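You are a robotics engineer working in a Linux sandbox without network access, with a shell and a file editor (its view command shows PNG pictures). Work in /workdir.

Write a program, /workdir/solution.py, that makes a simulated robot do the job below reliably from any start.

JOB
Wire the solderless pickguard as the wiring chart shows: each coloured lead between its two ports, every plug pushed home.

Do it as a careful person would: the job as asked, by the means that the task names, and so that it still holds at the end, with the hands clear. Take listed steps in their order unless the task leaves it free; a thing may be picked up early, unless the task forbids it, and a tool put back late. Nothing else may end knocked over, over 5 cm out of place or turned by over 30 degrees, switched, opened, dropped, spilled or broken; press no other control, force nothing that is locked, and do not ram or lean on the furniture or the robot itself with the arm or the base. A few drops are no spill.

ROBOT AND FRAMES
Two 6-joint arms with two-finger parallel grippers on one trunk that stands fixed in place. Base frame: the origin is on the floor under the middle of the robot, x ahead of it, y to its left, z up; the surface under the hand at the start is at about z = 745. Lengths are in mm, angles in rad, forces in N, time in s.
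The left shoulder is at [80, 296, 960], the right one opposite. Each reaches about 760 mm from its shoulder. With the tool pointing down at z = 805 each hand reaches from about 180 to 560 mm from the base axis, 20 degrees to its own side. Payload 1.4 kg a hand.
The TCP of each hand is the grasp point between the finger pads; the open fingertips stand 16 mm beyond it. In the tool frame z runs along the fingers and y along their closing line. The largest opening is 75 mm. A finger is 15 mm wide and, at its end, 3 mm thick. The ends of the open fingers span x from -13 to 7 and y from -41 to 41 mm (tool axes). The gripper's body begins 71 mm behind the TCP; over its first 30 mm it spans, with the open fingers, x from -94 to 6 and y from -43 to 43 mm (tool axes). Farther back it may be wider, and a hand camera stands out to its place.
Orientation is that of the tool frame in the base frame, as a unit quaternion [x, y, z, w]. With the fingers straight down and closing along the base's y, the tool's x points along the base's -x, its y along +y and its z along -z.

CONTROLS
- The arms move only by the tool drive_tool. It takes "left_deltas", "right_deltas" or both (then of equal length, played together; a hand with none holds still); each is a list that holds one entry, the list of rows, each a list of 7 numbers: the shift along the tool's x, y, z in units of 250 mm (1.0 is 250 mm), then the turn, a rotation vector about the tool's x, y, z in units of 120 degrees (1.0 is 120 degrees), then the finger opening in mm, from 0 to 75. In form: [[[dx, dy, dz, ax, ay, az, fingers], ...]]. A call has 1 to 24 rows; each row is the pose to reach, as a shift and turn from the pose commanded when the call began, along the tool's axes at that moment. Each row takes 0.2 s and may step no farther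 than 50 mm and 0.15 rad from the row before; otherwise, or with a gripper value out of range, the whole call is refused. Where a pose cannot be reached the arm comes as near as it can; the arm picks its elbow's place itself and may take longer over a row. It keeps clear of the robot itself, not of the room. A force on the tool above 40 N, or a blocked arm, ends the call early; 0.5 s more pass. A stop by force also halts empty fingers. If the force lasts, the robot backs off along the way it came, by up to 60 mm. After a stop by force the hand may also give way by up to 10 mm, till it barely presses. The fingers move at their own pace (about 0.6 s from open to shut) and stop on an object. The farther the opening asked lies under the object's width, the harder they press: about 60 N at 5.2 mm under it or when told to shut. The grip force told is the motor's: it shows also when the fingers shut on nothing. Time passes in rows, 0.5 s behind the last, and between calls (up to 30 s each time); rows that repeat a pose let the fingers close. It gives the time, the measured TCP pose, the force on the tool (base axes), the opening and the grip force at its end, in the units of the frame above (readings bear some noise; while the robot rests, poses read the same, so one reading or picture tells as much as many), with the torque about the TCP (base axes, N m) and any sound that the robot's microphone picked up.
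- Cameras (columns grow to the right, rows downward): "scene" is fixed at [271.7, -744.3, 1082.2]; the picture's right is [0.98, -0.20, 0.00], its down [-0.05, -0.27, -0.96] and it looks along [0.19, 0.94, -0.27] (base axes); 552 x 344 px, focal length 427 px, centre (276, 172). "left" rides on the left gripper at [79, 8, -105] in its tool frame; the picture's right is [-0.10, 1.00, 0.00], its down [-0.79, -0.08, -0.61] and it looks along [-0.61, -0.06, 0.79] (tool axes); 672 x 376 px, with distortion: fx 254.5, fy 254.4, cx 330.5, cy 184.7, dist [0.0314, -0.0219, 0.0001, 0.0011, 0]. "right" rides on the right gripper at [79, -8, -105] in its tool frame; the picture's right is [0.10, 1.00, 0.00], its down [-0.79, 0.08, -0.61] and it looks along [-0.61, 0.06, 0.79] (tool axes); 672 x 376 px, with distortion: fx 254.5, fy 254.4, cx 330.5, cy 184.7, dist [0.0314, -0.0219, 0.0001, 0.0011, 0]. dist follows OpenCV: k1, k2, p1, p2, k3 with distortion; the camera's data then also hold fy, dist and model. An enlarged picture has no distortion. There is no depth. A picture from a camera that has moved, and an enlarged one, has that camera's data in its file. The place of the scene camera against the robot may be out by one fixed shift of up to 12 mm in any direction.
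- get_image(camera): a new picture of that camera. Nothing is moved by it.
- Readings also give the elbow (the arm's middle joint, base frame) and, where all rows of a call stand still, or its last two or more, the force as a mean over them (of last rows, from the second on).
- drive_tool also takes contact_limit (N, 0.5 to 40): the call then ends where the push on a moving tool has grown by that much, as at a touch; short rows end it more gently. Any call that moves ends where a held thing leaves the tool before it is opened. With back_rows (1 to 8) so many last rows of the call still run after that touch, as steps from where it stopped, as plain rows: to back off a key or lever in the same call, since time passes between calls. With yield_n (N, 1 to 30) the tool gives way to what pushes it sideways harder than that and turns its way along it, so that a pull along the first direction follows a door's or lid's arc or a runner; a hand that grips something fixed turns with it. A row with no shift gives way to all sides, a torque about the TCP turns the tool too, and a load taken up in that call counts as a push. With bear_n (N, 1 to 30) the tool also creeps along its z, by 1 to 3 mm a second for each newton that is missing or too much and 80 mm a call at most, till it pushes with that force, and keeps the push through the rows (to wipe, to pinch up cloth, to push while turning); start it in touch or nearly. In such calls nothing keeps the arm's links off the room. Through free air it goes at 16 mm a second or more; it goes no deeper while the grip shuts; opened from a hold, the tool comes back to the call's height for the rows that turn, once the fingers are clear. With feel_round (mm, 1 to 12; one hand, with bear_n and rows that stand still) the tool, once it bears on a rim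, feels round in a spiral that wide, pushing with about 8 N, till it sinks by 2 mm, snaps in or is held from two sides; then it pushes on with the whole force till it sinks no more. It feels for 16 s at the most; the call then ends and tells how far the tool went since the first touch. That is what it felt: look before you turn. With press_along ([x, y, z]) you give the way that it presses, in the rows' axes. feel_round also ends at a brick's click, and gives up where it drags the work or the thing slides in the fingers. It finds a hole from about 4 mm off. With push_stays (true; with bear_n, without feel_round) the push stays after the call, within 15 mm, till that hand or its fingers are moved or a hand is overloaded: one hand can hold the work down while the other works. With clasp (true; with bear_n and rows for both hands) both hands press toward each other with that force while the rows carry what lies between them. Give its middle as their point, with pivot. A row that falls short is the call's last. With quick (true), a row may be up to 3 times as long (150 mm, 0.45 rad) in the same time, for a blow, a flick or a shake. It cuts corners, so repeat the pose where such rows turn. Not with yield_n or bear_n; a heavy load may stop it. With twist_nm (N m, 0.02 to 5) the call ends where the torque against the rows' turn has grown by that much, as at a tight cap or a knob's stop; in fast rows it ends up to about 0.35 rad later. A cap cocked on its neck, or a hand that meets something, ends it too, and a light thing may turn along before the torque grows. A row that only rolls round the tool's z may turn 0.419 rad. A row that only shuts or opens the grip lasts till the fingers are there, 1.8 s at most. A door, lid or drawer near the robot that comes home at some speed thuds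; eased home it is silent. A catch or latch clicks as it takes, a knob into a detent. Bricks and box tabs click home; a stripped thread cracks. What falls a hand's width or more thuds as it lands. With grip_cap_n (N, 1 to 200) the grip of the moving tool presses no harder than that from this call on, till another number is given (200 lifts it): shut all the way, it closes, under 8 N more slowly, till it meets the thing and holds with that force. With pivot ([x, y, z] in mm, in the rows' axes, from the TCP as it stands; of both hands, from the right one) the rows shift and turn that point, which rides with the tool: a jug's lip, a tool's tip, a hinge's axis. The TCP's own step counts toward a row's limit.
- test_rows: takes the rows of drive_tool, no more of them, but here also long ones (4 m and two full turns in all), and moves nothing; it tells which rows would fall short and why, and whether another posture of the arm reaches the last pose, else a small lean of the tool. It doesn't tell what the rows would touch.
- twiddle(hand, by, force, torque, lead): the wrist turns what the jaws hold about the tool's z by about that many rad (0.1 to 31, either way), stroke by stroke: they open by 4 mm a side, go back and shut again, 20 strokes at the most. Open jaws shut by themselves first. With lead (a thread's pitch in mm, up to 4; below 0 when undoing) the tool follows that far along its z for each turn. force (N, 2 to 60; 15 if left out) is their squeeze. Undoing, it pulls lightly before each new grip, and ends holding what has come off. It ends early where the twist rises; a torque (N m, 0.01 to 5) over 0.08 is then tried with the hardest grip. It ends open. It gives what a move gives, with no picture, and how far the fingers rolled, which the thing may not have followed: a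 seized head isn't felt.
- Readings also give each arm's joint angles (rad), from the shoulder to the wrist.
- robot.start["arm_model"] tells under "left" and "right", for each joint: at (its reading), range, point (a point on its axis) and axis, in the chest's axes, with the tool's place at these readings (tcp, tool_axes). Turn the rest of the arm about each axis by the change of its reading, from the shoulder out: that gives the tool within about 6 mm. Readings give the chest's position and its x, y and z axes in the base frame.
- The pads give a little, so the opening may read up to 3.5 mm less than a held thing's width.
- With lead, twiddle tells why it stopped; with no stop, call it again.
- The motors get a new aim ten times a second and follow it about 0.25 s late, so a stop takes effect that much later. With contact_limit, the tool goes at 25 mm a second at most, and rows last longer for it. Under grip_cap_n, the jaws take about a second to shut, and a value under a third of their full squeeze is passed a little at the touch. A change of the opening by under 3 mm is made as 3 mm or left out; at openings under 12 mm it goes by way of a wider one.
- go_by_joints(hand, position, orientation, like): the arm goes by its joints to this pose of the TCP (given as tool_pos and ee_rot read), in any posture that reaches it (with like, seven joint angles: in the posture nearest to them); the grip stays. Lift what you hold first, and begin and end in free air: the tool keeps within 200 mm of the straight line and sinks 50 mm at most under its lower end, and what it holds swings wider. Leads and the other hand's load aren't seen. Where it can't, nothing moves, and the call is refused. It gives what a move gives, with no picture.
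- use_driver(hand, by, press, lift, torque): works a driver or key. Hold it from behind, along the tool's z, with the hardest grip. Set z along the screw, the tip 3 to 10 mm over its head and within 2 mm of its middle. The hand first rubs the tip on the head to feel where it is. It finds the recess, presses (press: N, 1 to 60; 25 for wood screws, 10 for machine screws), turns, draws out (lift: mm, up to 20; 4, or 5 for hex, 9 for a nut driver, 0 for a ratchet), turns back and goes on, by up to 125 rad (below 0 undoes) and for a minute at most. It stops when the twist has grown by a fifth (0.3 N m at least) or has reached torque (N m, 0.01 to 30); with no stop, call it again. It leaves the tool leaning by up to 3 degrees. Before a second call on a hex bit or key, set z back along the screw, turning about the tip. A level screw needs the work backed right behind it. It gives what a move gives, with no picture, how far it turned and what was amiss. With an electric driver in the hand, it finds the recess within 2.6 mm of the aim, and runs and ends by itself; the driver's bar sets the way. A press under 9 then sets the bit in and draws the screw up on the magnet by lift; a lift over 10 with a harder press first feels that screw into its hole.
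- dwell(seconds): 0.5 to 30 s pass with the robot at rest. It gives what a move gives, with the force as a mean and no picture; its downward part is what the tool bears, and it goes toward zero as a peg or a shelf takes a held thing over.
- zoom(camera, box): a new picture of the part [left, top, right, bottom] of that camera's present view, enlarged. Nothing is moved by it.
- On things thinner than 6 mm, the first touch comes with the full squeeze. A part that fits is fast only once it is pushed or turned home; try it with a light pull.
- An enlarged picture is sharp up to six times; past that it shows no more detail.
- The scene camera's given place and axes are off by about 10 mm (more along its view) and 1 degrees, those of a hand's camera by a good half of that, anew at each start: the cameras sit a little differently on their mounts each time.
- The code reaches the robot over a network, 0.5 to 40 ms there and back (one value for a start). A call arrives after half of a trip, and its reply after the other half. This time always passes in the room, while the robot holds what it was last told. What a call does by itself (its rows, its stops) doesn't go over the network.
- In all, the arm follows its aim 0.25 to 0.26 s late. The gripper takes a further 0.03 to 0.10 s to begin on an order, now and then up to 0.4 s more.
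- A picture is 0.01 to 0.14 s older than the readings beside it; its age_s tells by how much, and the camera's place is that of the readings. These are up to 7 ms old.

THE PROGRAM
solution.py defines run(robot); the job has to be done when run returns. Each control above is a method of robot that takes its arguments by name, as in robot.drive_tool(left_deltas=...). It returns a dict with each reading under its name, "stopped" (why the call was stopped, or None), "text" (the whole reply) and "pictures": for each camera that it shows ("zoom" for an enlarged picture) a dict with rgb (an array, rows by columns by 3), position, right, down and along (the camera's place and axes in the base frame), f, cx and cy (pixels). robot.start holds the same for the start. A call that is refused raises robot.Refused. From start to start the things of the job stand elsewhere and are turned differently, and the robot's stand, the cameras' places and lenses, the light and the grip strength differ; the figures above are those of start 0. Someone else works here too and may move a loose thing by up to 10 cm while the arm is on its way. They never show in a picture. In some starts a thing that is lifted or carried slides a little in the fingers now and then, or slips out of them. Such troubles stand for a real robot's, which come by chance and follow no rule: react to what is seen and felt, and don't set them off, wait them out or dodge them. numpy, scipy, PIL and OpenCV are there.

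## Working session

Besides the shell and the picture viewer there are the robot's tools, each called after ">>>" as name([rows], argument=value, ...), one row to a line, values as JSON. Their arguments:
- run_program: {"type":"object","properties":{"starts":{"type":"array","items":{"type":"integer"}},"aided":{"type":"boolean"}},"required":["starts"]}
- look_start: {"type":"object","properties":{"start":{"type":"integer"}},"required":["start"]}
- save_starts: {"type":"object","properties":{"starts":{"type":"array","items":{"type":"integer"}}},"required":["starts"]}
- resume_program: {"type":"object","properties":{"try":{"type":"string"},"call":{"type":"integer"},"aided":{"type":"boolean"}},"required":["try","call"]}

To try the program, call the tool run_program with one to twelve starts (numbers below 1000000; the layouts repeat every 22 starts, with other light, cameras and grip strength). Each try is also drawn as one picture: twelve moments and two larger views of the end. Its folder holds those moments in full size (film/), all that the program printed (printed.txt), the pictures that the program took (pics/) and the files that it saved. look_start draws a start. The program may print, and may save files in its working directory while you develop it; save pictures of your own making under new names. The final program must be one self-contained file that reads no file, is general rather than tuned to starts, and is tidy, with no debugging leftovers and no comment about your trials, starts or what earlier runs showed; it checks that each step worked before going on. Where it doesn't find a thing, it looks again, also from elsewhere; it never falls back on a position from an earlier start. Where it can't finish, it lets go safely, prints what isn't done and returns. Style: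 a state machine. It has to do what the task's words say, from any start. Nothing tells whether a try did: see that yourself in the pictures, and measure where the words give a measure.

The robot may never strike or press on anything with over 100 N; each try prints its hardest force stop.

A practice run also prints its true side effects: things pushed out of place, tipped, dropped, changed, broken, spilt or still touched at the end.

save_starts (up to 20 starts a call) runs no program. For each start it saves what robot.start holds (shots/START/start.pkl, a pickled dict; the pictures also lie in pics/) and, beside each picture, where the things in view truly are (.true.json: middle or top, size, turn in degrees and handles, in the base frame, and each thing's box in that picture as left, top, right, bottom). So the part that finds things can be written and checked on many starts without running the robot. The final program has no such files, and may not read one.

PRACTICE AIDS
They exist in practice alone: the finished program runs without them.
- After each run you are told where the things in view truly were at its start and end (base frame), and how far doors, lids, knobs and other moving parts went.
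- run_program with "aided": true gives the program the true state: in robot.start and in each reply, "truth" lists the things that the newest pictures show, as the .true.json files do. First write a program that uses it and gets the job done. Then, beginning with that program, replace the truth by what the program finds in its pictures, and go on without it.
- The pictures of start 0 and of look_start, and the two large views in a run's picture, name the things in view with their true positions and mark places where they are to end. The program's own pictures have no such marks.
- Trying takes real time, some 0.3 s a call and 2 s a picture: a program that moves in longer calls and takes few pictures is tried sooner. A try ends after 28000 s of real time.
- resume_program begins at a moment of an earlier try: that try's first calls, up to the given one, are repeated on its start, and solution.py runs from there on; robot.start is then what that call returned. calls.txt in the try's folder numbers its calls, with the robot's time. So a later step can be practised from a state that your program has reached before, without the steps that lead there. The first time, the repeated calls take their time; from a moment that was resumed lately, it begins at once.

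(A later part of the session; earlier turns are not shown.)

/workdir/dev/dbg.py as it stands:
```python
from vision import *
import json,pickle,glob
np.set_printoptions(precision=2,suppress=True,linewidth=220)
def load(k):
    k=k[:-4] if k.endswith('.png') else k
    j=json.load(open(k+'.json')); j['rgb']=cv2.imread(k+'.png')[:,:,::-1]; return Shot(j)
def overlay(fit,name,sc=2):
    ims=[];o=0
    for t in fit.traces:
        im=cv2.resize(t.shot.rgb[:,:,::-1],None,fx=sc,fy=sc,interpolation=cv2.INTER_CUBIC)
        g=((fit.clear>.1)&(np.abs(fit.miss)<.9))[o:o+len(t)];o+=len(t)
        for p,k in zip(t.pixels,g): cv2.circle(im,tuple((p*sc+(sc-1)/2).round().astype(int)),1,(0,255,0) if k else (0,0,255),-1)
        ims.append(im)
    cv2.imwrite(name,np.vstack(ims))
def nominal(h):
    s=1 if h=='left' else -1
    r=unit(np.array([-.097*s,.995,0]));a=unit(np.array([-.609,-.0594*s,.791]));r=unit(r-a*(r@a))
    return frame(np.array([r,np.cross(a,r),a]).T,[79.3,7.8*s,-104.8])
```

```bash
cd /workdir && cat dev/bench.py dev/skills.py
```

```text
from hand import *

# ---------------------------------------------------------------------------
# What is known of the bench
# ---------------------------------------------------------------------------


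class Plug:
    """`facing` is 1 where the cord leaves along the board's x, and -1 where it leaves against it."""

    def __init__(self, colour, facing, hole=None):
        self.colour, self.facing, self.hole = colour, facing, hole

    def frame_in(self, hole, height=0.0):
        return shift(*(HOLES[hole] + height * UP)) @ turn("z", 90 - 90 * self.facing)


class Bench:
    def __init__(self):
        self.base = np.eye(4)
        self.plugs = []
        self.fixed_edges, self.fixed_boxes = board_model()
        self.plug_edges = Edges.box((-5, 5, -6, 6, 0, BODY), ANY, 2.0, 1.0)
        self.note = lambda *a, **k: None  # DEV

    def plug_in(self, hole):
        return next((plug for plug in self.plugs if plug.hole == hole), None)

    def partner(self, plug):
        return next(other for other in self.plugs if other.colour == plug.colour and other is not plug)

    def boxes(self):
        plugs = [np.repeat(HOLES[plug.hole], 2) + (-5, 5, -6, 6, 0, BODY) for plug in self.plugs if plug.hole]
        return np.vstack([self.fixed_boxes, *plugs])

    def edges(self, eye):
        """The edges that show from a place."""
        plugs = [self.plug_edges.moved(shift(*HOLES[plug.hole])) for plug in self.plugs if plug.hole]
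        edges = Edges.join([self.fixed_edges, *plugs]).seen_from(eye)
        surface = edges.point + unit(edges.out) * (edges.round[:, None] + 0.2)
        return edges[~behind(surface, eye, self.boxes())]

    def clear_height(self, places, reach=14.0):
        """The top of whatever stands within `reach` of each place."""
        boxes, xy = self.boxes(), np.asarray(places)[:, None, :2]
        gap = np.linalg.norm(np.maximum(0, np.maximum(boxes[:, [0, 2]] - xy, xy - boxes[:, [1, 3]])), axis=2)
        return np.where(gap < reach, boxes[:, 5], 0).max(1)


def board_candidates(shot):
    """Likely frames of the board in the base frame, from the pattern of its green circuit boards."""
    cell, level = 3.0, 745 + DECK
    x, y = np.mgrid[100:760:cell, -450:450:cell]
    seen = apply(inv(shot.read), np.stack([x, y, np.full_like(x, level)], -1))
    pixels = shot.project(seen)
    rgb = shot.sample(shot.smooth, pixels) / np.median(shot.smooth.max(2))
    visible = shot.inside(pixels) & (seen[..., 2] > 50) & (shot.sample(shot.covered, pixels) == 0)
    green = np.clip(((rgb[..., 1] - rgb[..., 0]) / (rgb.sum(2) + 0.15) - 0.02) * 12, 0, 1)
    evidence = np.where(visible, green - 0.3, 0).astype(np.float32)
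    found = []
    for yaw in range(-24, 25, 4):
        grid = np.mgrid[-60:61, -60:61].transpose(1, 2, 0) * cell @ turn("z", yaw)[:2, :2]
        u, v = grid[..., 0], grid[..., 1]
        pattern = np.any([(u > a) & (u < b) & (v > c) & (v < d) for a, b, c, d in CIRCUIT_BOARDS], 0).astype(np.float32)
        pattern -= 0.7 * cv2.GaussianBlur(pattern, (0, 0), 5)
        score = cv2.filter2D(evidence, -1, pattern, borderType=cv2.BORDER_CONSTANT)
        at = np.unravel_index(score.argmax(), score.shape)
        found.append((score[at], shift(x[at], y[at], level - DECK) @ turn("z", yaw)))
    return [board for _, board in sorted(found, key=lambda item: -item[0])[:3]]


def find_board(shot, bench):
    """The best fit of the board's edges to a picture taken from above."""
    fits = []
    for board in board_candidates(shot):
        for rise in (-14, 0, 14):
            camera = inv(board) @ shot.read
            middle = apply(inv(camera), (-45, -20, DECK))
            camera = camera @ shift(*(-unit(middle) * rise))
            trace = Trace(shot, bench.edges(camera[:3, 3]), camera)
            if len(trace) > 300:
                start = slid(camera, shot, trace.best_shift(7), middle[2])
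                fits.append(Fit([shot], bench.edges, camera, doubt(shift(*middle), 15, 5), (7, 6, 5, 4, 3, 3, 2, 2), start))
                if fits[-1].share > 0.66:
                    return fits[-1]
    return max(fits, key=lambda fit: fit.good, default=None)
from bench import *

# ---------------------------------------------------------------------------
# Moving one plug from hole to hole
# ---------------------------------------------------------------------------

OPEN = 24.0
TRAVEL = 140.0
PADS = np.array([0.5, 0.0, 10.5])
NOSE_VIEW = (2, 0, 20)


def grasp_pose(place, lean, height=0.0):
    """The tool frame that holds an upright plug standing at a place."""
    return pointing(place + (10.5 + height) * UP, lean) @ shift(*-PADS)


def tilt_of(plug_frame):
    return float(np.degrees(np.arccos(np.clip(plug_frame[2, 2], -1, 1))))


def holds_plug(hand):
    return 9.0 < hand.width < 12.2


def raised(pose):
    """A pose lifted to the height for travel; the hand leans more, as its wrist needs that."""
    rise = max(0, TRAVEL - pose[2, 3])
    return shift(0, 0, rise) @ pose @ turn("y", -min(12, rise / 6))


def travel(hand, goal, opening=None):
    """Take the empty hand up, across and down to a pose."""
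    start = hand.pose
    if np.linalg.norm(goal[:2, 3] - start[:2, 3]) > 8:
        hand.go([raised(start), raised(goal)], opening, pace=35)
        hand.fix()
    hand.go([goal], opening)


def sight_standing(hand, plug):
    """The frame of a plug in its hole, from the last enlarged picture; None if it is not there."""
    camera, fits = hand.pose @ hand.mount, []
    loose = plug.hole in RACK_HOLES
    for yaw in (0, -18, 18) if loose else (0,):
        prior = inv(plug.frame_in(plug.hole) @ turn("z", yaw)) @ camera
        information = doubt(inv(prior), (1.2, 1.2, 0.7) if loose else 0.5, (4, 4, 10) if loose else 2)
        fits.append(Fit([hand.close], standing_plug, prior, information, (14, 10, 6, 4, 3, 2, 2)))
    best = max(fits, key=lambda fit: fit.good)
    hand.bench.note('standing', hand, fit=best, plug=plug, frame=camera @ inv(best.camera))  # DEV
    return camera @ inv(best.camera) if best.share > 0.3 else None


def sight_held(hand, grip, mm=0.5, degrees=3.0):
    """Fit the held plug's frame in the tool's frame to the last enlarged picture."""
    prior = inv(grip) @ hand.mount
    information = doubt(inv(prior) @ shift(0, 0, 10), (mm, 0.3, mm), (0.5, degrees, 0.5))
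    shot = hand.mask(hand.close, 0)
    fit = Fit([shot], held_plug, prior, information, (10, 7, 5, 3, 2, 2))
    hand.bench.note('held', hand, fit=fit, frame=hand.mount @ inv(fit.camera))  # DEV
    return hand.mount @ inv(fit.camera), fit.share


def squared(grip):
    """A plug's frame in the tool's frame as the flat pads leave it."""
    up = unit(grip[:3, 2] * (1, 0, 1))
    side = np.array([0, np.sign(grip[1, 1]), 0])
    return frame(np.c_[np.cross(side, up), side, up], grip[:3, 3] * (1, 0, 1))


def pick(hand, plug, lean):
    """Grip a plug and draw it out of its hole."""
    place = HOLES[plug.hole]
    travel(hand, grasp_pose(place, lean, 34), OPEN)
    hand.fix()
    hand.go([grasp_pose(place, lean, 18)])
    hand.fix(apply(inv(hand.pose), place + 9 * UP))
    standing = sight_standing(hand, plug)
    if standing is None:
        raise Trouble(f"no {plug.colour} plug stands in {plug.hole}")
    goal = grasp_pose(standing[:3, 3], lean)
    hand.go([goal], pace=6)
    for _ in range(5):
        hand.fix()
        if np.abs(goal[:3, 3] - hand.pose[:3, 3]).max() < 1.0:
            break
        hand.nudge(goal)
    hand.grip(0)
    if not holds_plug(hand):
        raise Trouble(f"the fingers did not close on the {plug.colour} plug")
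    hand.fix(NOSE_VIEW, keep=False)
    grip = squared(inv(hand.pose) @ frame(plug.frame_in(plug.hole)[:3, :3], standing[:3, 3]))
    for rise in (17, 6, 6) if plug.hole in PORTS else (11,):
        hand.by(rise * UP, pace=3)
        if hand.heard("pop"):
            break
    plug.hole = None
    hand.fix(NOSE_VIEW)
    hand.hold = sight_held(hand, grip)[0]


def carry_path(bench, start, goal):
    """Places for a held plug on its way, with its nose clear of all that stands there."""
    n = int(np.linalg.norm((goal - start)[:2]) / 8) + 2
    places = np.linspace(start, goal, n)
    need = bench.clear_height(places) + NOSE + 8
    apart = np.linalg.norm(places[:, None, :2] - places[:, :2], axis=2)
    places[:, 2] = np.maximum(places[:, 2], (need - 1.0 * apart).max(1))
    return [*places, goal]


def carry(hand, plug, hole):
    grip = hand.hold
    goal = plug.frame_in(hole, NOSE + 8)
    path = carry_path(hand.bench, (hand.pose @ grip)[:3, 3], goal[:3, 3])
    hand.go([frame(goal[:3, :3], place) @ inv(grip) for place in path], pace=12)
    hand.fix()


def line_up(hand, plug, hole):
    """Bring the nose just over the hole."""
    for attempt in range(10):
        hand.nudge(plug.frame_in(hole, NOSE + 2.2) @ inv(hand.hold))
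        hand.fix(NOSE_VIEW)
        grip = hand.hold = sight_held(hand, hand.hold, mm=0.15)[0]
        miss = apply(hand.pose @ grip, -NOSE * UP) - HOLES[hole]
        hand.bench.note('line', hand, miss=miss, tilt=tilt_of(hand.pose @ grip))  # DEV
        if np.abs(miss[:2]).max() < 0.45 + 0.04 * attempt and 0.2 < miss[2] < 3.6:
            break
    return grip, miss[2]


def insert(hand, plug, hole):
    """Put the held plug into a hole, and push it home if that is a port."""
    for _ in range(6):
        grip, gap = line_up(hand, plug, hole)
        before, depth = hand.force[2], gap + (15 if hole in PORTS else NOSE + 2.5)
        hand.by(-depth * UP, pace=1.5)
        while hole in PORTS and not hand.heard("snap") and hand.force[2] - before < 21 and depth < 30:
            hand.by(-3 * UP, pace=1.5)
            depth += 3
        snapped = hand.heard("snap")
        hand.bench.note('push', hand, depth=depth - gap, force=hand.force[2] - before, snapped=snapped)  # DEV
        if hole in PORTS:
            hand.by((depth - gap - NOSE - 1) * UP, pace=4)
        hand.fix(NOSE_VIEW, keep=False)
        out = (hand.pose @ grip)[2, 3] - HOLES[hole][2]
        hand.bench.note('sunk', hand, out=out, off=(hand.pose @ grip)[:3, 3] - HOLES[hole])  # DEV
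        if snapped or (hole in RACK_HOLES and out < 2.5):
            plug.hole = hole
            return
        hand.go([plug.frame_in(hole, NOSE + 5) @ inv(grip)], pace=4)
    raise Trouble(f"the {plug.colour} plug does not go into {hole}")


def release(hand):
    hand.grip(OPEN)
    hand.by(24 * UP, pace=8)


def rest(hand):
    """Take a hand up and out of the other's way."""
    hand.go([raised(hand.pose), hand.bench.base @ pointing((290, 330 * hand.side, 990), 20)], pace=40)
```

```bash
cd /workdir && cat dev/pair.py dev/plan.py dev/devlog.py tmp/sol_seq.py
```

```text
from skills import *

# ---------------------------------------------------------------------------
# Taking both plugs of a lead, one in each hand
# ---------------------------------------------------------------------------

BEND = 21.0
APART = 104.0


def upright_grip(lean):
    """A plug's frame in the tool's frame, with its cord leading away from the camera."""
    return inv(grasp_pose(np.zeros(3), lean))


def hanging_from(held):
    """The frame of the plug that hangs from a held one. Its top turns to where the cord leaves."""
    bend, out = np.arccos(-held[2, 0]), unit(held[:3, 0] * (1, 1, 0))
    boot = apply(held, BOOT) + 2 * BEND * np.sin(bend / 2) * out - (CORD - 2 * BEND * (1 - np.cos(bend / 2))) * UP
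    R = np.c_[UP, np.cross(out, UP), out]
    return frame(R, boot - R @ BOOT)


def lift_clear(hand, other):
    """Raise the held plug till the other one, in a rack or loose, has come away and hangs from it."""
    start, poses = hand.pose, []
    boot = apply(start @ hand.hold, BOOT)
    if other.hole:
        centre = apply(other.frame_in(other.hole), BOOT)
        out = unit((boot - centre) * (1, 1, 0))
        for degrees, radius in ((15, 141), (30, 138), (45, 136), (62, 135), (70, 175)):
            a = np.radians(degrees)
            poses.append(shift(*(centre + radius * (np.cos(a) * out + np.sin(a) * UP) - boot)) @ start)
    else:
        poses.append(shift(0, 0, 150) @ start)
    poses = [pose @ turn("y", -3 * k) for k, pose in enumerate(poses)]
    other.hole = None
    hand.go(poses, pace=12)
    hand.go([shift(0, 0, 70) @ poses[-1] @ turn("y", -15)], pace=20)


def present(holder):
    """Hold the lead high, so that the top of the hanging plug faces the other hand."""
    s = holder.side
    pose = pointing((0, 0, 0), 78) @ turn("z", -78 * s * np.sign(holder.hold[0, 0]))
    back = -(pose @ holder.hold)[:3, 0]
    heading = 58 * s - np.degrees(np.arctan2(back[1], back[0]))
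    holder.go_base([shift(460, 150 * s, 1320) @ turn("z", heading) @ pose], pace=25)


def hanging_plug(eye):
    """The edges that show of a plug with the first piece of its cord."""
    side = unit(np.cross((1, 0, 0), eye - BOOT))
    cord = [Edges.line(BOOT + (3, 0, 0), BOOT + (13, 0, 0), s * side, ANY, 0.6, radius=1.1) for s in (-1, 1)]
    return Edges.join([free_plug(eye), *cord])


def sight_hanging(hand, expected, reach, turns=(0,)):
    """The frame, in the tool's frame, of a hanging plug within `reach` mm of where it is expected; or None."""
    middle = apply(expected, (0, 0, 7))
    depth = apply(inv(hand.mount), middle)[2]
    shot = hand.mask(hand.shot(middle, np.clip(0.72 * depth / (reach + 14), 2, 5.5)))
    pixel, starts = shot.f / depth, []
    for degrees in turns:
        for scale in (0.88, 1.0, 1.13) if reach > 15 else (1.0,):
            camera = inv(expected @ shift(*BOOT) @ turn("x", degrees) @ shift(*-BOOT)) @ hand.mount
            camera = camera @ shift(*(apply(inv(camera), (0, 0, 7)) * (1 - scale)))
            trace = Trace(shot, hanging_plug(camera[:3, 3])[::2], camera)
            if len(trace) > 20:
                score, pixels = trace.match(reach * pixel, round(0.9 * pixel))
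                starts.append((score, slid(camera, shot, pixels, depth * scale)))
    fits = []
    for _, start in sorted(starts, key=lambda item: -item[0])[:4]:
        information = doubt(inv(start) @ shift(0, 0, 7), 12, (15, 6, 6))
        fits.append(Fit([shot], hanging_plug, start, information, (10, 8, 6, 4, 3, 2, 2)))
    best = max(fits, key=lambda fit: fit.good, default=None)
    if best is not None:  # DEV
        hand.bench.note('hanging', hand, fit=best, frame=hand.mount @ inv(best.camera), expected=expected)  # DEV
    return hand.mount @ inv(best.camera) if best is not None and best.share > 0.45 else None


def catch(hand, hanging, lean):
    """Grip the plug that hangs at about the given frame, from its top."""
    wanted = upright_grip(lean)
    hanging = shift(0, 0, 15) @ hanging
    hand.go([hanging @ inv(wanted) @ shift(0, 0, -70)], 50, pace=40)
    seen = sight_hanging(hand, inv(hand.pose) @ hanging, 32, range(-60, 61, 20))
    for attempt, back in enumerate((32, 0, 0, 0, 0, 0)):
        if seen is None:
            raise Trouble("no plug is seen hanging from the lead")
        miss = apply(seen, 10.5 * UP) - PADS
        if attempt >= 2 and (np.abs(miss) < (1.3, 2.5, 1.0)).all():
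            break
        hanging = hand.pose @ seen
        goal = hanging @ inv(wanted) @ shift(0, 0, -back) if attempt < 2 else hand.pose @ shift(*miss)
        if attempt < 2:
            hand.go([goal], 36, pace=12)
        else:
            hand.nudge(goal, 0.5)
        seen = sight_hanging(hand, inv(hand.pose) @ hanging, 10)
    hand.grip(0)
    if seen is None or not holds_plug(hand):
        raise Trouble("the fingers did not close on the hanging plug")
    hand.close = hand.shot(NOSE_VIEW, 5.5)
    hand.hold = sight_held(hand, squared(seen), 1.5, 6)[0]


def beside(hand, place, tilt):
    """The pose that holds the hand's plug at a place, with the hand tilted to its own side."""
    return shift(*place) @ turn("x", -tilt * hand.side) @ inv(hand.hold)


def bring_down(holder, catcher, first, hole):
    """Take both plugs down to the board: the first hand's over the hole, the other's beside it."""
    s, base = holder.side, holder.bench.base
    second = catcher if first is holder else holder
    poses = {holder: [base @ pointing((460, 135 * s, 1220), 65, -25 * s) @ turn("z", 10 * s)],
             catcher: [base @ pointing((460, 40 * s, 1160), 85, 40 * s)]}
    for height, tilt in ((65, 14), (36, 0)):
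        poses[first].append(beside(first, HOLES[hole] + height * UP, tilt))
        poses[second].append(beside(second, HOLES[hole] + (0, APART * second.side, height + 14), 32 - tilt / 2))
    go_together(poses, pace=25)
import heapq
from functools import lru_cache
from pair import *

# ---------------------------------------------------------------------------
# Planning. Where a hand cannot reach a port, it puts its plug into a free one
# for the time being, and the plugs are then moved on one at a time.
# ---------------------------------------------------------------------------

CHART = {
    "white": ("NECK", "SELECTOR N"), "yellow": ("MIDDLE", "SELECTOR M"), "red": ("BRIDGE", "SELECTOR B"),
    "blue": ("SELECTOR OUT", "VOLUME IN"), "green": ("VOLUME TONE", "TREBLE IN"), "orange": ("TREBLE OUT", "BASS"),
    "purple": ("VOLUME OUT", "JACK SIG"), "black": ("BATTERY", "JACK 9V"),
}
LEANS, CATCH_LEAN = (12, 16, 20, 24, 28, 32), 24
UNDER = {}


def least_lean(hand, place):
    """The least lean with which a hand works at a place; None if it is out of reach."""
    for lean in LEANS:
        if all(hand.room(shift(8, 0, 0) @ grasp_pose(place, lean, height)) > 0.12 for height in (36, 0)):
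            return lean
    return None


@lru_cache(None)
def spans(a, b):
    """Whether the cord is long enough for plugs in two ports, with a loop that turns it back."""
    offset, radius = HOLES[a] - HOLES[b], 9.0
    across = abs(offset[1]) - 2 * radius
    return np.hypot(offset[0], across) + radius * (np.pi if across > 0 else 4.5) < CORD - 8


class Planner:
    def __init__(self, hands):
        self.hands = hands
        self.lean = {(hand, port): least_lean(hand, HOLES[port]) for hand in hands for port in PORTS}

    @lru_cache(None)
    def mover(self, a, b):
        """The lean and the hand that take a plug from one port to another; None if neither hand can."""
        options = [(max(self.lean[hand, a], self.lean[hand, b]), -hand.side * hand.away(HOLES[a] + HOLES[b]), k)
                   for k, hand in enumerate(self.hands) if self.lean[hand, a] and self.lean[hand, b]]
        return (min(options)[0], self.hands[min(options)[2]]) if options else None

    @lru_cache(None)
    def walks(self, goal, taken, covered):
        """For each pair of ports that a lead's plugs may stand in: the cost of going on to the goal, and the next pair."""
        best, queue = {}, [(0.0, goal, goal), (0.0, goal[::-1], goal)]
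        while queue:
            cost, pair, after = heapq.heappop(queue)
            if pair in best:
                continue
            best[pair] = cost, after
            for port in PORTS:
                for k in (0, 1):
                    moved, fixed = pair[k], pair[1 - k]
                    if port not in taken and port not in pair and spans(port, fixed) and self.mover(port, moved):
                        crosses = (PORTS[port][1] > PORTS[fixed][1]) != (PORTS[moved][1] > PORTS[fixed][1])
                        step = 1 + 1.2 * crosses + 3 * (moved in covered) + self.mover(port, moved)[0] / 100
                        heapq.heappush(queue, (cost + step, (fixed, port) if k else (port, fixed), pair))
        return best

    def first_ports(self, colour, taken, covered, limits):
        """The cost of wiring a lead, and the ports that the left and the right hand put its plugs into first."""
        options = [(99.0, None)]
        for pair, (cost, _) in self.walks(CHART[colour], taken, covered).items():
            leans = [self.lean[hand, port] for hand, port in zip(self.hands, pair)]
            if all(lean and lean <= limit for lean, limit in zip(leans, limits)):
                crosses = PORTS[pair[0]][1] < PORTS[pair[1]][1]
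                options.append((cost + 1.2 * crosses + 3 * len(covered & set(pair)) + sum(leans) / 100, pair))
        return min(options, key=lambda option: option[0])

    @lru_cache(None)
    def order(self, leads):
        """The least cost of wiring the leads, given as colours with the side of their rack, and the order for it."""
        done = set(CHART) - {colour for colour, _ in leads}
        taken = frozenset(port for colour in done for port in CHART[colour])
        covered = frozenset(port for colour in done for port in UNDER.get(colour, ()))
        options = []
        for lead in sorted(leads):
            limits = (LEANS[-1], CATCH_LEAN)[::lead[1]]
            cost, pair = self.first_ports(lead[0], taken, covered, limits)
            later, rest_of_order = self.order(leads - {lead})
            options.append((cost + later, [(lead[0], pair), *rest_of_order]))
        return min(options, key=lambda option: option[0], default=(0.0, []))
"""development logging"""
from plan import *
import pickle,time
np.set_printoptions(precision=2,suppress=True,linewidth=220)
class Spy:
    def __init__(s,robot): s.r=robot; s.start=robot.start; s.Refused=robot.Refused; s.n=0; s.z=-1; s.last=robot.start
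    def __getattr__(s,k):
        f=getattr(s.r,k)
        def g(**kw):
            r=f(**kw); s.n+=1; s.lastany=r; s.last=r if 't' in r else s.last
            if k=='zoom': s.z+=1; r['pictures']['zoom']['index']=s.z
            return r
        return g
class Log:
    def __init__(s,spy): s.spy=spy; s.ev=[]; s.f=open('notes.txt','w')
    def say(s,*a): print(f"{s.spy.n} t{s.spy.last['t']}",*a,file=s.f,flush=True)
    def __call__(s,kind,hand=None,**k):
        e=dict(kind=kind,n=s.spy.n); fit=k.pop('fit',None); plug=k.pop('plug',None)
        if hand is not None: e.update(hand=hand.name,mount=hand.mount,width=hand.width,read=hand.read)
        if fit is not None: e.update(camera=fit.camera,share=fit.share,count=fit.count,pics=[t.shot.picture.get('index') for t in getattr(fit,'traces',[])],plugs=[(p.colour,p.facing,p.hole) for p in hand.bench.plugs])
        if plug is not None: e['plug']=(plug.colour,plug.facing,plug.hole)
        h=hand.name[0] if hand else ''
        if kind=='drive':
            ex=[l for l in hand.text.split('\n') if not l.startswith(('left_','right_','chest','t:','left joints','right joints'))]
            if ex or hand.stopped: s.say(h,'drive',ex,hand.stopped,'F',hand.force,'w',hand.width)
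            return
        e.update(k); s.ev.append(e)
        if kind=='fix':
            T=fit.camera@inv(hand.mount); P=k['prior']@inv(hand.mount)
            s.say(h,'  fix',T[:3,3],'jump',T[:3,3]-P[:3,3],'%.1f deg share %.2f'%(angle(T,P),fit.share),fit.count,e['pics'],'w',hand.width)
        elif 'frame' in k:
            F=k['frame']; s.say(h,'   ',kind,e.get('plug',''),F[:3,3],'up',np.degrees(F[:3,2][:2]),'yaw %.0f'%np.degrees(np.arctan2(F[1,0],F[0,0])),'share %.2f'%fit.share,fit.count,e['pics'])
        elif fit is not None: s.say(h,kind,fit.camera[:3,3],'share %.2f'%fit.share,fit.count,e['pics'])
        else: s.say(h,'    ',kind,*[f'{a}={np.round(b,2) if isinstance(b,(float,np.ndarray)) else b}' for a,b in k.items()])
    def save(s): pickle.dump(s.ev,open('log.pkl','wb'))
def setup(robot):
    robot=Spy(robot); bench=Bench(); log=bench.note=Log(robot)
    hands=[Hand(robot,n,bench) for n in ('left','right')]
    for c,y in zip('yellow blue white red orange black green purple'.split(),RACK_ROWS):
        bench.plugs+=[Plug(c,1,f'rack -80 {y:+d}'),Plug(c,-1,f'rack +80 {y:+d}')]
    fits=[]
    for h in hands: h.go_base([pointing((300,h.side*400,975),5)],pace=40)
    for h in hands:
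        h.go_base([pointing((320,h.side*110,975),5)],pace=40); h.calibrate(); sh=h.mask(h.shot(),3); f=find_board(sh,bench); log('board',h,fit=f); fits.append(f)
    B=[h.read@h.mount@inv(f.camera) for h,f in zip(hands,fits)]
    mid=np.mean([b[:3,3] for b in B],0); yaw=np.mean([np.degrees(np.arctan2(b[1,0],b[0,0])) for b in B])
    bench.base=inv(shift(*mid)@turn('z',yaw))
    for h,f in zip(hands,fits): h.learn(f.camera@inv(h.mount))
    for h in hands: rest(h)
    return robot,bench,hands,log
def overview(hand,y=0,x=-20,z=150):
    travel(hand,pointing((x,y,z),20),75); hand.fix(); s=hand.shot((20,0,90),2); hand.bench.note.say('OVERVIEW',s.picture['index'])
def scene(robot,bench,p,zoom=3):
    c=robot.start['pictures']['scene']
    d=apply(inv(bench.base),p)-c['position'];u=c['cx']+c['f']*d@c['right']/(d@c['along']);v=c['cy']+c['f']*d@c['down']/(d@c['along']);w,h=276/zoom,172/zoom
    u=np.clip(u,w,552-w);v=np.clip(v,h,344-h)
    r=robot.zoom(camera='scene',box=[int(u-w),int(v-h),int(u+w),int(v+h)]); bench.note.say('SCENE',r['pictures']['zoom']['index']); return r
import sys; sys.path.insert(0,'/workdir/dev')
from devlog import *
def run(robot):
    robot,bench,(L,R),log=setup(robot)
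    P=Planner((L,R))
    UNDER.update(red=('MIDDLE',),blue=('BRIDGE',),green=('VOLUME IN','VOLUME OUT'),purple=('BATTERY',))
    order=P.order(frozenset((p.colour,int(np.sign(HOLES[p.hole][1]))) for p in bench.plugs))[1]; log.say(order)
    try:
      for c,pair in order[:3]:
        p=next(p for p in bench.plugs if (p.colour,p.facing)==(c,1)); q=bench.partner(p)
        H,K=(L,R) if HOLES[p.hole][1]>0 else (R,L)
        holes=dict(zip((L,R),pair)); lean={h:P.lean[h,holes[h]] for h in (L,R)}; log.say('=====',c,pair,list(lean.values()))
        pick(H,p,lean[H]); lift_clear(H,q); present(H)
        q.facing=1
        catch(K,hanging_from(H.pose@H.hold),lean[K])
        scene(robot,bench,H.pose[:3,3]-(0,0,80),1.5)
        bring_down(H,K,K,holes[K])
        scene(robot,bench,HOLES[holes[K]]+(0,0,40),2)
        K.fix(); H.fix()
        carry(K,q,holes[K]); insert(K,q,holes[K]); release(K); rest(K)
        H.fix(); carry(H,p,holes[H]); insert(H,p,holes[H]); release(H); last=H
        while {p.hole,q.hole}!=set(CHART[c]):
            taken=frozenset(x.hole for x in bench.plugs if x.colour!=c and x.hole in PORTS)
            nxt=P.walks(CHART[c],taken,frozenset())[p.hole,q.hole][1]
            m,to=(p,nxt[0]) if nxt[0]!=p.hole else (q,nxt[1]); l,h=P.mover(m.hole,to); log.say('--- walk',m.hole,to,h.name,l)
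            if h is not last: rest(last)
            last=h; pick(h,m,l); carry(h,m,to); insert(h,m,to); release(h)
        overview(last,y=HOLES[p.hole][1]/2,x=-40); rest(last)
    finally: log.save()
```

View /workdir/start0/pics/000_scene.png

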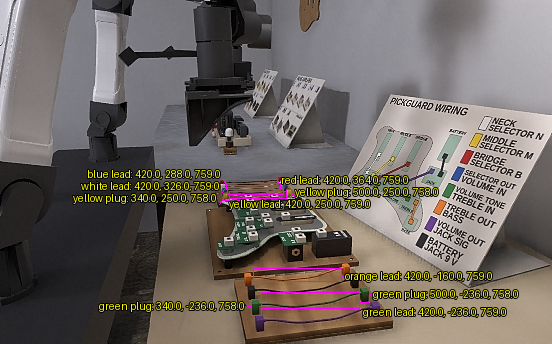

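```bash
cd /workdir && ls runs runs/017* runs/017*/film && cat runs/017*/notes.txt | head -220; cat tmp/ov.py tmp/z.py tmp/rp.py tmp/t2.py; nproc; free -g
```

```text
runs:
002_start1
003_start0
004_start0
005_start0
005_start8
006_start0
007_start0
008_start0
009_start0
010_start0
011_start0
012_start0
013_start0
014_start0
015_start0
016_start0
017_start0
018_start0
019_start0
020_start0

runs/017_start0:
calls.txt
film
film.png
log.pkl
notes.txt
pics
printed.txt
solution.py

runs/017_start0/film:
00_0s.png
01_11s.png
02_28s.png
03_42s.png
04_60s.png
05_72s.png
06_89s.png
07_105s.png
08_124s.png
09_139s.png
10_167s.png
11_185s.png
4 t6.0 l calibrate [  76.      8.57 -109.77] share 0.91 96 [0]
5 t6.0 l board [-181.58   71.58  340.65] share 0.91 2000 [1]
7 t8.5 r calibrate [ 78.61 -10.05 -97.7 ] share 0.65 96 [2]
8 t8.5 r board [-189.78 -161.82  326.61] share 0.86 2058 [3]
10 t13.0 [('orange', ('TREBLE OUT', 'BASS')), ('black', ('BATTERY', 'JACK 9V')), ('purple', ('VOLUME OUT', 'JACK SIG')), ('yellow', ('SELECTOR M', 'MIDDLE')), ('red', ('SELECTOR B', 'BRIDGE')), ('white', ('SELECTOR N', 'SELECTOR OUT')), ('blue', ('SELECTOR OUT', 'VOLUME IN')), ('green', ('VOLUME TONE', 'TREBLE IN'))]
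10 t13.0 ===== orange ('TREBLE OUT', 'BASS') [12, 12]
12 t16.1 r   fix [ -82.37 -207.01  144.93] jump [-0.38 -1.47  2.87] 0.1 deg share 0.88 1653 [4] w 24.0
14 t17.6 r   fix [ -81.21 -205.82   69.27] jump [-0.16 -0.19 -1.64] 0.2 deg share 0.87 1181 [5] w 24.0
17 t18.5 r   fix [ -80.25 -205.76   52.99] jump [0.08 0.44 0.19] 0.1 deg share 0.83 1059 [6, 7] w 24.0
17 t18.5 r     standing ('orange', 1, 'rack -80 -205') [ -81.25 -205.1    15.02] up [ 0.11 -0.53] yaw 1 share 0.69 179 [7]
19 t19.9 r   fix [ -82.71 -206.97   35.64] jump [ 0.79 -1.37 -0.22] 0.2 deg share 0.84 849 [8] w 24.0
21 t22.6 r   fix [ -84.03 -203.31   34.99] jump [-0.52  0.68  0.03] 0.2 deg share 0.84 855 [9] w 24.0
23 t25.3 r   fix [ -83.22 -205.02   35.18] jump [ 0.2  -0.61 -0.03] 0.2 deg share 0.84 854 [10] w 24.0
26 t26.8 r   fix [ -83.22 -205.09   35.13] jump [-0.1  -0.07 -0.15] 0.0 deg share 0.83 863 [11, 12] w 10.9
29 t28.4 r   fix [ -82.73 -204.93   43.95] jump [-0.46  0.61 -0.31] 0.1 deg share 0.83 980 [13, 14] w 10.9
29 t28.4 r     held  [ 1.33 -0.   20.46] up [-10.53   0.04] yaw 180 share 0.70 113 [14]
34 t42.2 l     hanging  [-7.34 11.37 81.52] up [ -7.15 -13.2 ] yaw -177 share 0.83 241 [15]
36 t44.2 l     hanging  [ 1.47  3.54 52.55] up [-11.24  -0.92] yaw 180 share 0.84 246 [16]
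38 t45.4 l     hanging  [ 6.25 -0.07 20.26] up [-12.19  -0.05] yaw 180 share 0.84 251 [17]
40 t48.0 l     hanging  [ 2.31  0.02 19.75] up [-11.79   0.18] yaw 180 share 0.84 253 [18]
42 t50.6 l     hanging  [ 1.   -0.28 20.88] up [-11.5   0.2] yaw 180 share 0.85 253 [19]
44 t53.2 l     hanging  [ 2.36 -0.21 20.84] up [-11.8    0.13] yaw 180 share 0.85 253 [20]
46 t54.5 l     held  [ 2.32  0.04 20.86] up [-11.71   0.13] yaw -180 share 0.70 117 [21]
47 t54.5 SCENE 22
50 t61.7 SCENE 23
51 t61.7 l   fix [ -57.13 -105.06  111.11] jump [ 1.68  4.36 -4.44] 1.1 deg share 0.91 1543 [24] w 10.9
52 t61.7 r   fix [ -61.97 -224.62  130.12] jump [-1.05  0.77  4.67] 0.5 deg share 0.74 1757 [25] w 10.9
54 t63.4 l   fix [ -57.91 -107.93   95.03] jump [0.24 0.54 0.36] 0.1 deg share 0.92 1471 [26] w 10.9
57 t66.3 l   fix [ -60.58 -110.64   84.71] jump [-0.51 -0.45 -0.55] 0.1 deg share 0.86 1513 [27, 28] w 10.9
57 t66.3 l     held  [ 2.28  0.04 20.88] up [-11.32   0.01] yaw 180 share 0.72 114 [28]
57 t66.3 l      line miss=[-1.65 -1.52 -0.3 ] tilt=0.18
60 t69.1 l   fix [ -60.51 -110.66   85.76] jump [-1.32 -0.89  0.23] 0.3 deg share 0.87 1516 [29, 30] w 10.9
60 t69.1 l     held  [ 2.39  0.06 20.84] up [-11.59  -0.11] yaw 180 share 0.63 115 [30]
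60 t69.1 l      line miss=[-1.8  -1.62  0.76] tilt=0.34
63 t72.0 l   fix [ -58.27 -109.23   87.47] jump [0.25 0.14 0.08] 0.1 deg share 0.88 1539 [31, 32] w 10.9
63 t72.0 l     held  [ 2.33  0.07 20.82] up [-11.32  -0.1 ] yaw 180 share 0.72 113 [32]
63 t72.0 l      line miss=[ 0.57 -0.22  2.51] tilt=0.03
66 t74.8 l   fix [ -58.85 -107.97   85.51] jump [ 0.23  0.27 -0.06] 0.0 deg share 0.87 1541 [33, 34] w 10.9
66 t74.8 l     held  [ 2.33  0.08 20.81] up [-11.32  -0.19] yaw 180 share 0.65 113 [34]
66 t74.8 l      line miss=[0.01 1.13 0.55] tilt=0.22
69 t77.6 l   fix [ -58.02 -108.17   88.17] jump [0.92 0.82 0.05] 0.1 deg share 0.88 1563 [35, 36] w 10.9
69 t77.6 l     held  [ 2.33  0.03 20.81] up [-11.3    0.13] yaw 180 share 0.71 114 [36]
69 t77.6 l      line miss=[0.85 0.76 3.21] tilt=0.31
72 t80.4 l   fix [ -57.9  -112.15   89.79] jump [-0.92 -1.11  0.15] 0.2 deg share 0.90 1548 [37, 38] w 10.9
72 t80.4 l     held  [ 2.58  0.05 20.78] up [-12.05   0.31] yaw 180 share 0.61 116 [38]
72 t80.4 l      line miss=[ 0.69 -3.25  4.81] tilt=0.76
75 t83.2 l   fix [ -59.23 -108.32   86.  ] jump [ 0.4   0.22 -0.05] 0.1 deg share 0.88 1558 [39, 40] w 10.9
75 t83.2 l     held  [ 2.37 -0.02 20.75] up [-11.3    0.58] yaw -180 share 0.71 117 [40]
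75 t83.2 l      line miss=[-0.04  0.8   1.12] tilt=0.87
78 t86.0 l   fix [ -58.92 -109.36   85.49] jump [-0.38 -0.18  0.14] 0.1 deg share 0.86 1562 [41, 42] w 10.9
78 t86.0 l     held  [ 2.37  0.09 20.74] up [-11.29   0.18] yaw 180 share 0.71 112 [42]
78 t86.0 l      line miss=[-0.02 -0.11  0.6 ] tilt=0.34
80 t90.0 l drive ['heard: snap'] None F [-0.1 -0.4 11.8] w 10.9
80 t90.0 l      push depth=18.0 force=12.2 snapped=True
83 t91.1 l   fix [ -58.99 -109.4    78.15] jump [ 0.02 -0.01  0.04] 0.1 deg share 0.85 1479 [43, 44] w 10.9
83 t91.1 l      sunk out=0.26 off=[-0.14 -0.18  0.26]
87 t97.0 r   fix [ -62.33 -224.95  129.38] jump [-0.36 -0.33 -0.73] 0.1 deg share 0.82 1759 [45] w 10.9
89 t101.7 r   fix [-103.01 -124.32   93.83] jump [ 1.11 -0.88  0.67] 0.1 deg share 0.88 1550 [46] w 10.9
92 t104.6 r   fix [-104.12 -122.2    86.1 ] jump [-0.72  1.23 -0.03] 0.2 deg share 0.85 1619 [47, 48] w 10.9
92 t104.6 r     held  [ 1.46 -0.05 20.48] up [-10.81   0.31] yaw 180 share 0.71 111 [48]
92 t104.6 r      line miss=[-0.77  0.73  1.6 ] tilt=0.35
95 t107.4 r   fix [-101.79 -122.86   86.35] jump [ 0.76 -0.89  0.27] 0.2 deg share 0.84 1634 [49, 50] w 10.9
95 t107.4 r     held  [ 1.45  0.06 20.5 ] up [-10.78   0.18] yaw 179 share 0.70 115 [50]
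95 t107.4 r      line miss=[1.7  0.31 1.85] tilt=0.16
98 t110.2 r   fix [-103.12 -122.42   86.48] jump [-0.76  1.01 -0.37] 0.2 deg share 0.84 1627 [51, 52] w 10.9
98 t110.2 r     held  [ 1.45  0.04 20.51] up [-10.81   0.09] yaw 179 share 0.68 114 [52]
98 t110.2 r      line miss=[0.31 0.68 1.97] tilt=0.1
101 t113.1 r   fix [-102.74 -123.42   86.71] jump [ 0.72 -0.81  0.14] 0.1 deg share 0.84 1629 [53, 54] w 10.9
101 t113.1 r     held  [ 1.44  0.05 20.52] up [-10.81  -0.05] yaw 179 share 0.70 114 [54]
101 t113.1 r      line miss=[ 0.79 -0.29  2.2 ] tilt=0.32
104 t115.9 r   fix [-104.47 -122.72   86.03] jump [-0.02  0.22 -0.2 ] 0.1 deg share 0.84 1611 [55, 56] w 10.9
104 t115.9 r     held  [ 1.89 -0.11 20.54] up [-12.26   0.07] yaw 179 share 0.60 112 [56]
104 t115.9 r      line miss=[-1.67  0.09  1.4 ] tilt=1.57
107 t118.7 r   fix [-103.28 -123.37   87.7 ] jump [ 0.03 -0.55  0.4 ] 0.1 deg share 0.83 1641 [57, 58] w 10.9
107 t118.7 r     held  [ 1.47  0.02 20.46] up [-10.76  -0.06] yaw 179 share 0.73 115 [58]
107 t118.7 r      line miss=[ 0.85 -0.27  3.3 ] tilt=1.58
110 t121.5 r   fix [-103.22 -121.96   86.  ] jump [-0.21  0.77 -0.25] 0.1 deg share 0.84 1639 [59, 60] w 10.9
110 t121.5 r     held  [ 1.48  0.   20.47] up [-10.81  -0.06] yaw 179 share 0.69 114 [60]
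110 t121.5 r      line miss=[0.39 0.89 1.54] tilt=0.45
113 t124.3 r   fix [-103.27 -124.17   85.96] jump [ 0.26 -0.62 -0.15] 0.2 deg share 0.85 1604 [61, 62] w 10.9
113 t124.3 r     held  [ 1.48  0.12 20.46] up [-10.8   -0.12] yaw 179 share 0.67 117 [62]
113 t124.3 r      line miss=[ 0.06 -1.13  1.47] tilt=0.15
116 t127.2 r   fix [-103.75 -123.34   86.58] jump [ 0.26  0.05 -0.06] 0.0 deg share 0.84 1614 [63, 64] w 10.9
116 t127.2 r     held  [ 1.48  0.13 20.47] up [-10.8   -0.11] yaw 179 share 0.62 118 [64]
116 t127.2 r      line miss=[-0.46 -0.28  2.09] tilt=0.25
117 t130.4 r drive ['heard: snap'] None F [-0.8 -1.2 15.8] w 10.9
117 t130.4 r      push depth=15.0 force=15.9 snapped=True
120 t131.3 r   fix [-103.66 -122.97   77.51] jump [ 0.07 -0.11 -0.04] 0.0 deg share 0.83 1526 [65, 66] w 10.9
120 t131.3 r      sunk out=0.03 off=[-0.25  0.17  0.03]
124 t135.8 r   fix [-41.98 -62.5  152.36] jump [-0.02 -0.48  1.05] 0.3 deg share 0.87 1509 [67] w 74.9
126 t136.7 r   fix [-41.38 -61.38 150.71] jump [-0.42  0.14 -0.51] 0.1 deg share 0.87 1505 [68] w 74.9
127 t136.7 OVERVIEW 69
128 t139.4 ===== black ('BATTERY', 'JACK 9V') [24, 12]
130 t141.1 r   fix [ -81.43 -245.41  142.06] jump [ 0.72 -0.26  0.66] 0.1 deg share 0.88 1513 [70] w 24.0
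132 t142.4 r   fix [ -82.75 -245.97   70.78] jump [-0.41 -0.13 -0.42] 0.1 deg share 0.86 1052 [71] w 24.0
135 t143.3 r   fix [ -80.23 -244.55   54.83] jump [ 0.67 -0.58  0.23] 0.3 deg share 0.82 875 [72, 73] w 24.0
135 t143.3 r     standing ('black', 1, 'rack -80 -243') [ -80.07 -242.8    14.16] up [-0.85 -1.02] yaw 1 share 0.59 179 [73]
137 t144.9 r   fix [ -80.23 -242.79   35.53] jump [-0.12  0.44  0.18] 0.1 deg share 0.82 662 [74] w 24.0
139 t147.6 r   fix [ -82.29 -241.19   32.12] jump [-0.34 -0.1  -0.11] 0.1 deg share 0.80 648 [75] w 24.0
141 t150.3 r   fix [ -82.2  -242.4    34.13] jump [ 0.45  0.33 -0.24] 0.1 deg share 0.81 660 [76] w 24.0
144 t151.8 r   fix [ -82.3  -242.53   34.18] jump [-0.1  -0.13 -0.15] 0.0 deg share 0.78 692 [77, 78] w 10.9
147 t153.4 r   fix [ -81.64 -242.31   44.23] jump [-0.12 -0.47 -0.42] 0.2 deg share 0.79 808 [79, 80] w 10.9
147 t153.4 r     held  [ 1.41  0.   19.48] up [-10.56   0.27] yaw 180 share 0.71 113 [80]
152 t167.5 l     hanging  [-11.57  15.47  78.75] up [-18.74 -13.05] yaw -177 share 0.79 257 [81]
154 t169.6 l     hanging  [ 5.83  1.63 51.66] up [-22.89  -0.85] yaw 179 share 0.82 258 [82]
156 t170.8 l     hanging  [ 6.97 -2.7  21.13] up [-24.22   0.4 ] yaw 178 share 0.77 265 [83]
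158 t173.4 l     hanging  [ 2.84  0.48 19.65] up [-23.97   0.34] yaw 178 share 0.81 266 [84]
160 t176.0 l     hanging  [ 3.57  0.54 20.8 ] up [-23.68   0.32] yaw 178 share 0.79 265 [85]
162 t177.4 l     held  [ 4.99 -0.04 19.51] up [-23.09   0.38] yaw 180 share 0.80 132 [86]
163 t177.4 SCENE 87
166 t184.5 SCENE 88
167 t184.5 l lost [ -49.8  -107.55  173.35] share 0.35 634 [89]
# overlay logged fits: ov.py run cols scale zoom-ordinals...
import sys,glob; sys.path.insert(0,'/workdir/dev')
from plan import *
from dbg import load
import pickle
run=glob.glob(f'/workdir/runs/{sys.argv[1]}*')[0]; cols=int(sys.argv[2]); sc=float(sys.argv[3])
fs=sorted(glob.glob(run+'/pics/*_zoom.png'),key=lambda f:int(f.split('/')[-1].split('_')[0]))
ev=pickle.load(open(run+'/log.pkl','rb')); ims=[]
for i in map(int,sys.argv[4:]):
    s=load(fs[i]); im=cv2.resize(s.rgb[:,:,::-1],None,fx=sc*672/s.width,fy=sc*672/s.width,interpolation=cv2.INTER_CUBIC); k=sc*672/s.width
    for e in ev:
        if i in e.get('pics',[]):
            fn={'held':held_plug,'standing':standing_plug,'hanging':hanging_plug,'loose':hanging_plug}.get(e['kind'])
            if e['kind']=='fix' and (sc>1.2 or len(e['pics'])>1 and i==e['pics'][1]):
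                b=Bench(); b.plugs=[Plug(*p) for p in e['plugs']]; fn=b.edges
            if fn:
                t=Trace(s,fn(e['camera'][:3,3]),e['camera'])
                for p in t.pixels[::2]: cv2.circle(im,tuple((p*k+(k-1)/2).round().astype(int)),1,(0,255,0) if e['kind']=='fix' else (255,0,255),-1)
    im=cv2.resize(im,(int(672*sc),int(378*sc))); cv2.putText(im,str(i),(5,18),0,.6,(0,255,255),2); ims.append(im)
while len(ims)%cols: ims.append(ims[0]*0)
cv2.imwrite('/workdir/tmp/m.png',np.vstack([np.hstack(ims[k:k+cols]) for k in range(0,len(ims),cols)]))
import sys,glob,cv2,numpy as np
# usage: z.py run cols scale idx...   (zoom ordinals)
run=glob.glob(f'/workdir/runs/{sys.argv[1]}*')[0]; cols=int(sys.argv[2]); sc=float(sys.argv[3])
fs=sorted(glob.glob(run+'/pics/*_zoom.png'),key=lambda f:int(f.split('/')[-1].split('_')[0]))
ims=[]
for i in sys.argv[4:]:
    im=cv2.imread(fs[int(i)]); im=cv2.resize(im,(int(672*sc),int(378*sc)),interpolation=cv2.INTER_AREA if sc<1 else cv2.INTER_CUBIC); cv2.putText(im,i,(5,18),0,.6,(0,255,255),2); ims.append(im)
while len(ims)%cols: ims.append(ims[0]*0)
cv2.imwrite('/workdir/tmp/m.png',np.vstack([np.hstack(ims[k:k+cols]) for k in range(0,len(ims),cols)]))
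# replay helpers
import sys,glob,pickle,time; sys.path.insert(0,'/workdir/dev')
from devlog import *
from dbg import load
class Run:
    def __init__(s,r):
        s.dir=glob.glob(f'/workdir/runs/{r}*')[0]; s.fs=sorted(glob.glob(s.dir+'/pics/*_zoom.png'),key=lambda f:int(f.split('/')[-1].split('_')[0]))
        s.ev=pickle.load(open(s.dir+'/log.pkl','rb'))
    def shot(s,i):
        sh=load(s.fs[i]); sh.picture={'index':i}; return sh
class FakeHand:
    mask=Hand.mask
    def __init__(s,e,shot):
        s.mount,s.width,s.name,s.read,s._s=e['mount'],e['width'],e['hand'],e['read'],shot; s.bench=Bench(); s.bench.note=s.note; s.close=shot
    def note(s,kind,hand=None,**k): s.noted=k
    def shot(s,*a): return s._s
from rp import *
st=pickle.load(open('shots/0/start.pkl','rb'))
def fwd(c,q):
    T, points, axes = np.eye(4), [], []
    for point, axis, K, a in zip(c.points, c.axes, c.cross, q - c.at):
        points.append(apply(T, point)); axes.append(T[:3, :3] @ axis)
        R = np.eye(3) + np.sin(a) * K + (1 - np.cos(a)) * K @ K
        T = T @ frame(R, point - R @ point)
    return T@c.tool,np.array(points),np.array(axes)
def basis(c,q):
    T,P,A=fwd(c,q); J=np.vstack([np.cross(A,T[:3,3]-P).T,A.T])
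    masses=[((P[1]+P[2])/2,1.2,2),((P[2]+P[3])/2,1.2,3),(P[3],.5,4),(apply(T,(-44,0,-110)),1.0,6)]
    tau=np.array([sum(m*np.cross(p-P[j],(0,0,-9.81))@A[j]/1000 for p,m,n in masses if j<n) for j in range(6)])
    Rt=np.kron(np.eye(2),T[:3,:3].T)
    base=np.block([[np.eye(3),-np.cross(np.eye(3),T[:3,3]-(420,0,780))],[np.zeros((3,3)),np.eye(3)]])
    d=np.radians
    return np.hstack([Rt@J*d(1.5),Rt@J*tau*d(np.array([0,.15,.25,.7,1,1])),Rt@base*np.r_[[12]*3,d([1,1,3])],np.diag(np.r_[[4]*3,[d(1)]*3]),Rt@J*(q-c.at)*d(SC)])
for SC in (0,.5):
 for rn in ('017','012'):
  r=Run(rn); base=inv(shift(420,45,739))
  for name in ('left','right'):
    c=Chain(st['arm_model'][name],st); q=c.at; S=np.r_[[.8]*3,[np.radians(.25)]*3]
    ev=[e for e in r.ev if e['kind'] in('fix','board') and e['hand']==name]
    data=[(e['read'],e['camera']@inv(e['mount']),e.get('prior'),e['mount']) for e in ev]
    if rn=='017' and name=='left':
        e=r.ev[-1]; T=np.eye(4); T[:3,3]=(50,-116,99); data.append((e['read'],None,None,None))
    X=[];Y=[];out=[];last=None
    for read,pose,prior,mount in data:
        q=c.inverse(read,q); B=basis(c,q)/S[:,None]
        if X:
            XX=np.vstack(X); w=np.linalg.solve(XX.T@XX+np.eye(XX.shape[1]),XX.T@np.concatenate(Y)); pred=base@read@twist(B@w*S)
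            if pose is None: print('   far prediction',pred[:3,3]); break
            if np.linalg.norm(read[:3,3]-last)>40: out.append('%.1f/%.1f'%(np.linalg.norm(pred[:3,3]-pose[:3,3]),np.linalg.norm((prior@inv(mount))[:3,3]-pose[:3,3])))
        if last is None or np.linalg.norm(read[:3,3]-last)>10: X.append(B); Y.append(untwist(inv(base@read)@pose)/S); last=read[:3,3]
    print(SC,rn,name,' '.join(out))
2
               total        used        free      shared  buff/cache   available
Mem:               3           0           3           0           0           3
Swap:              0           0           0
```

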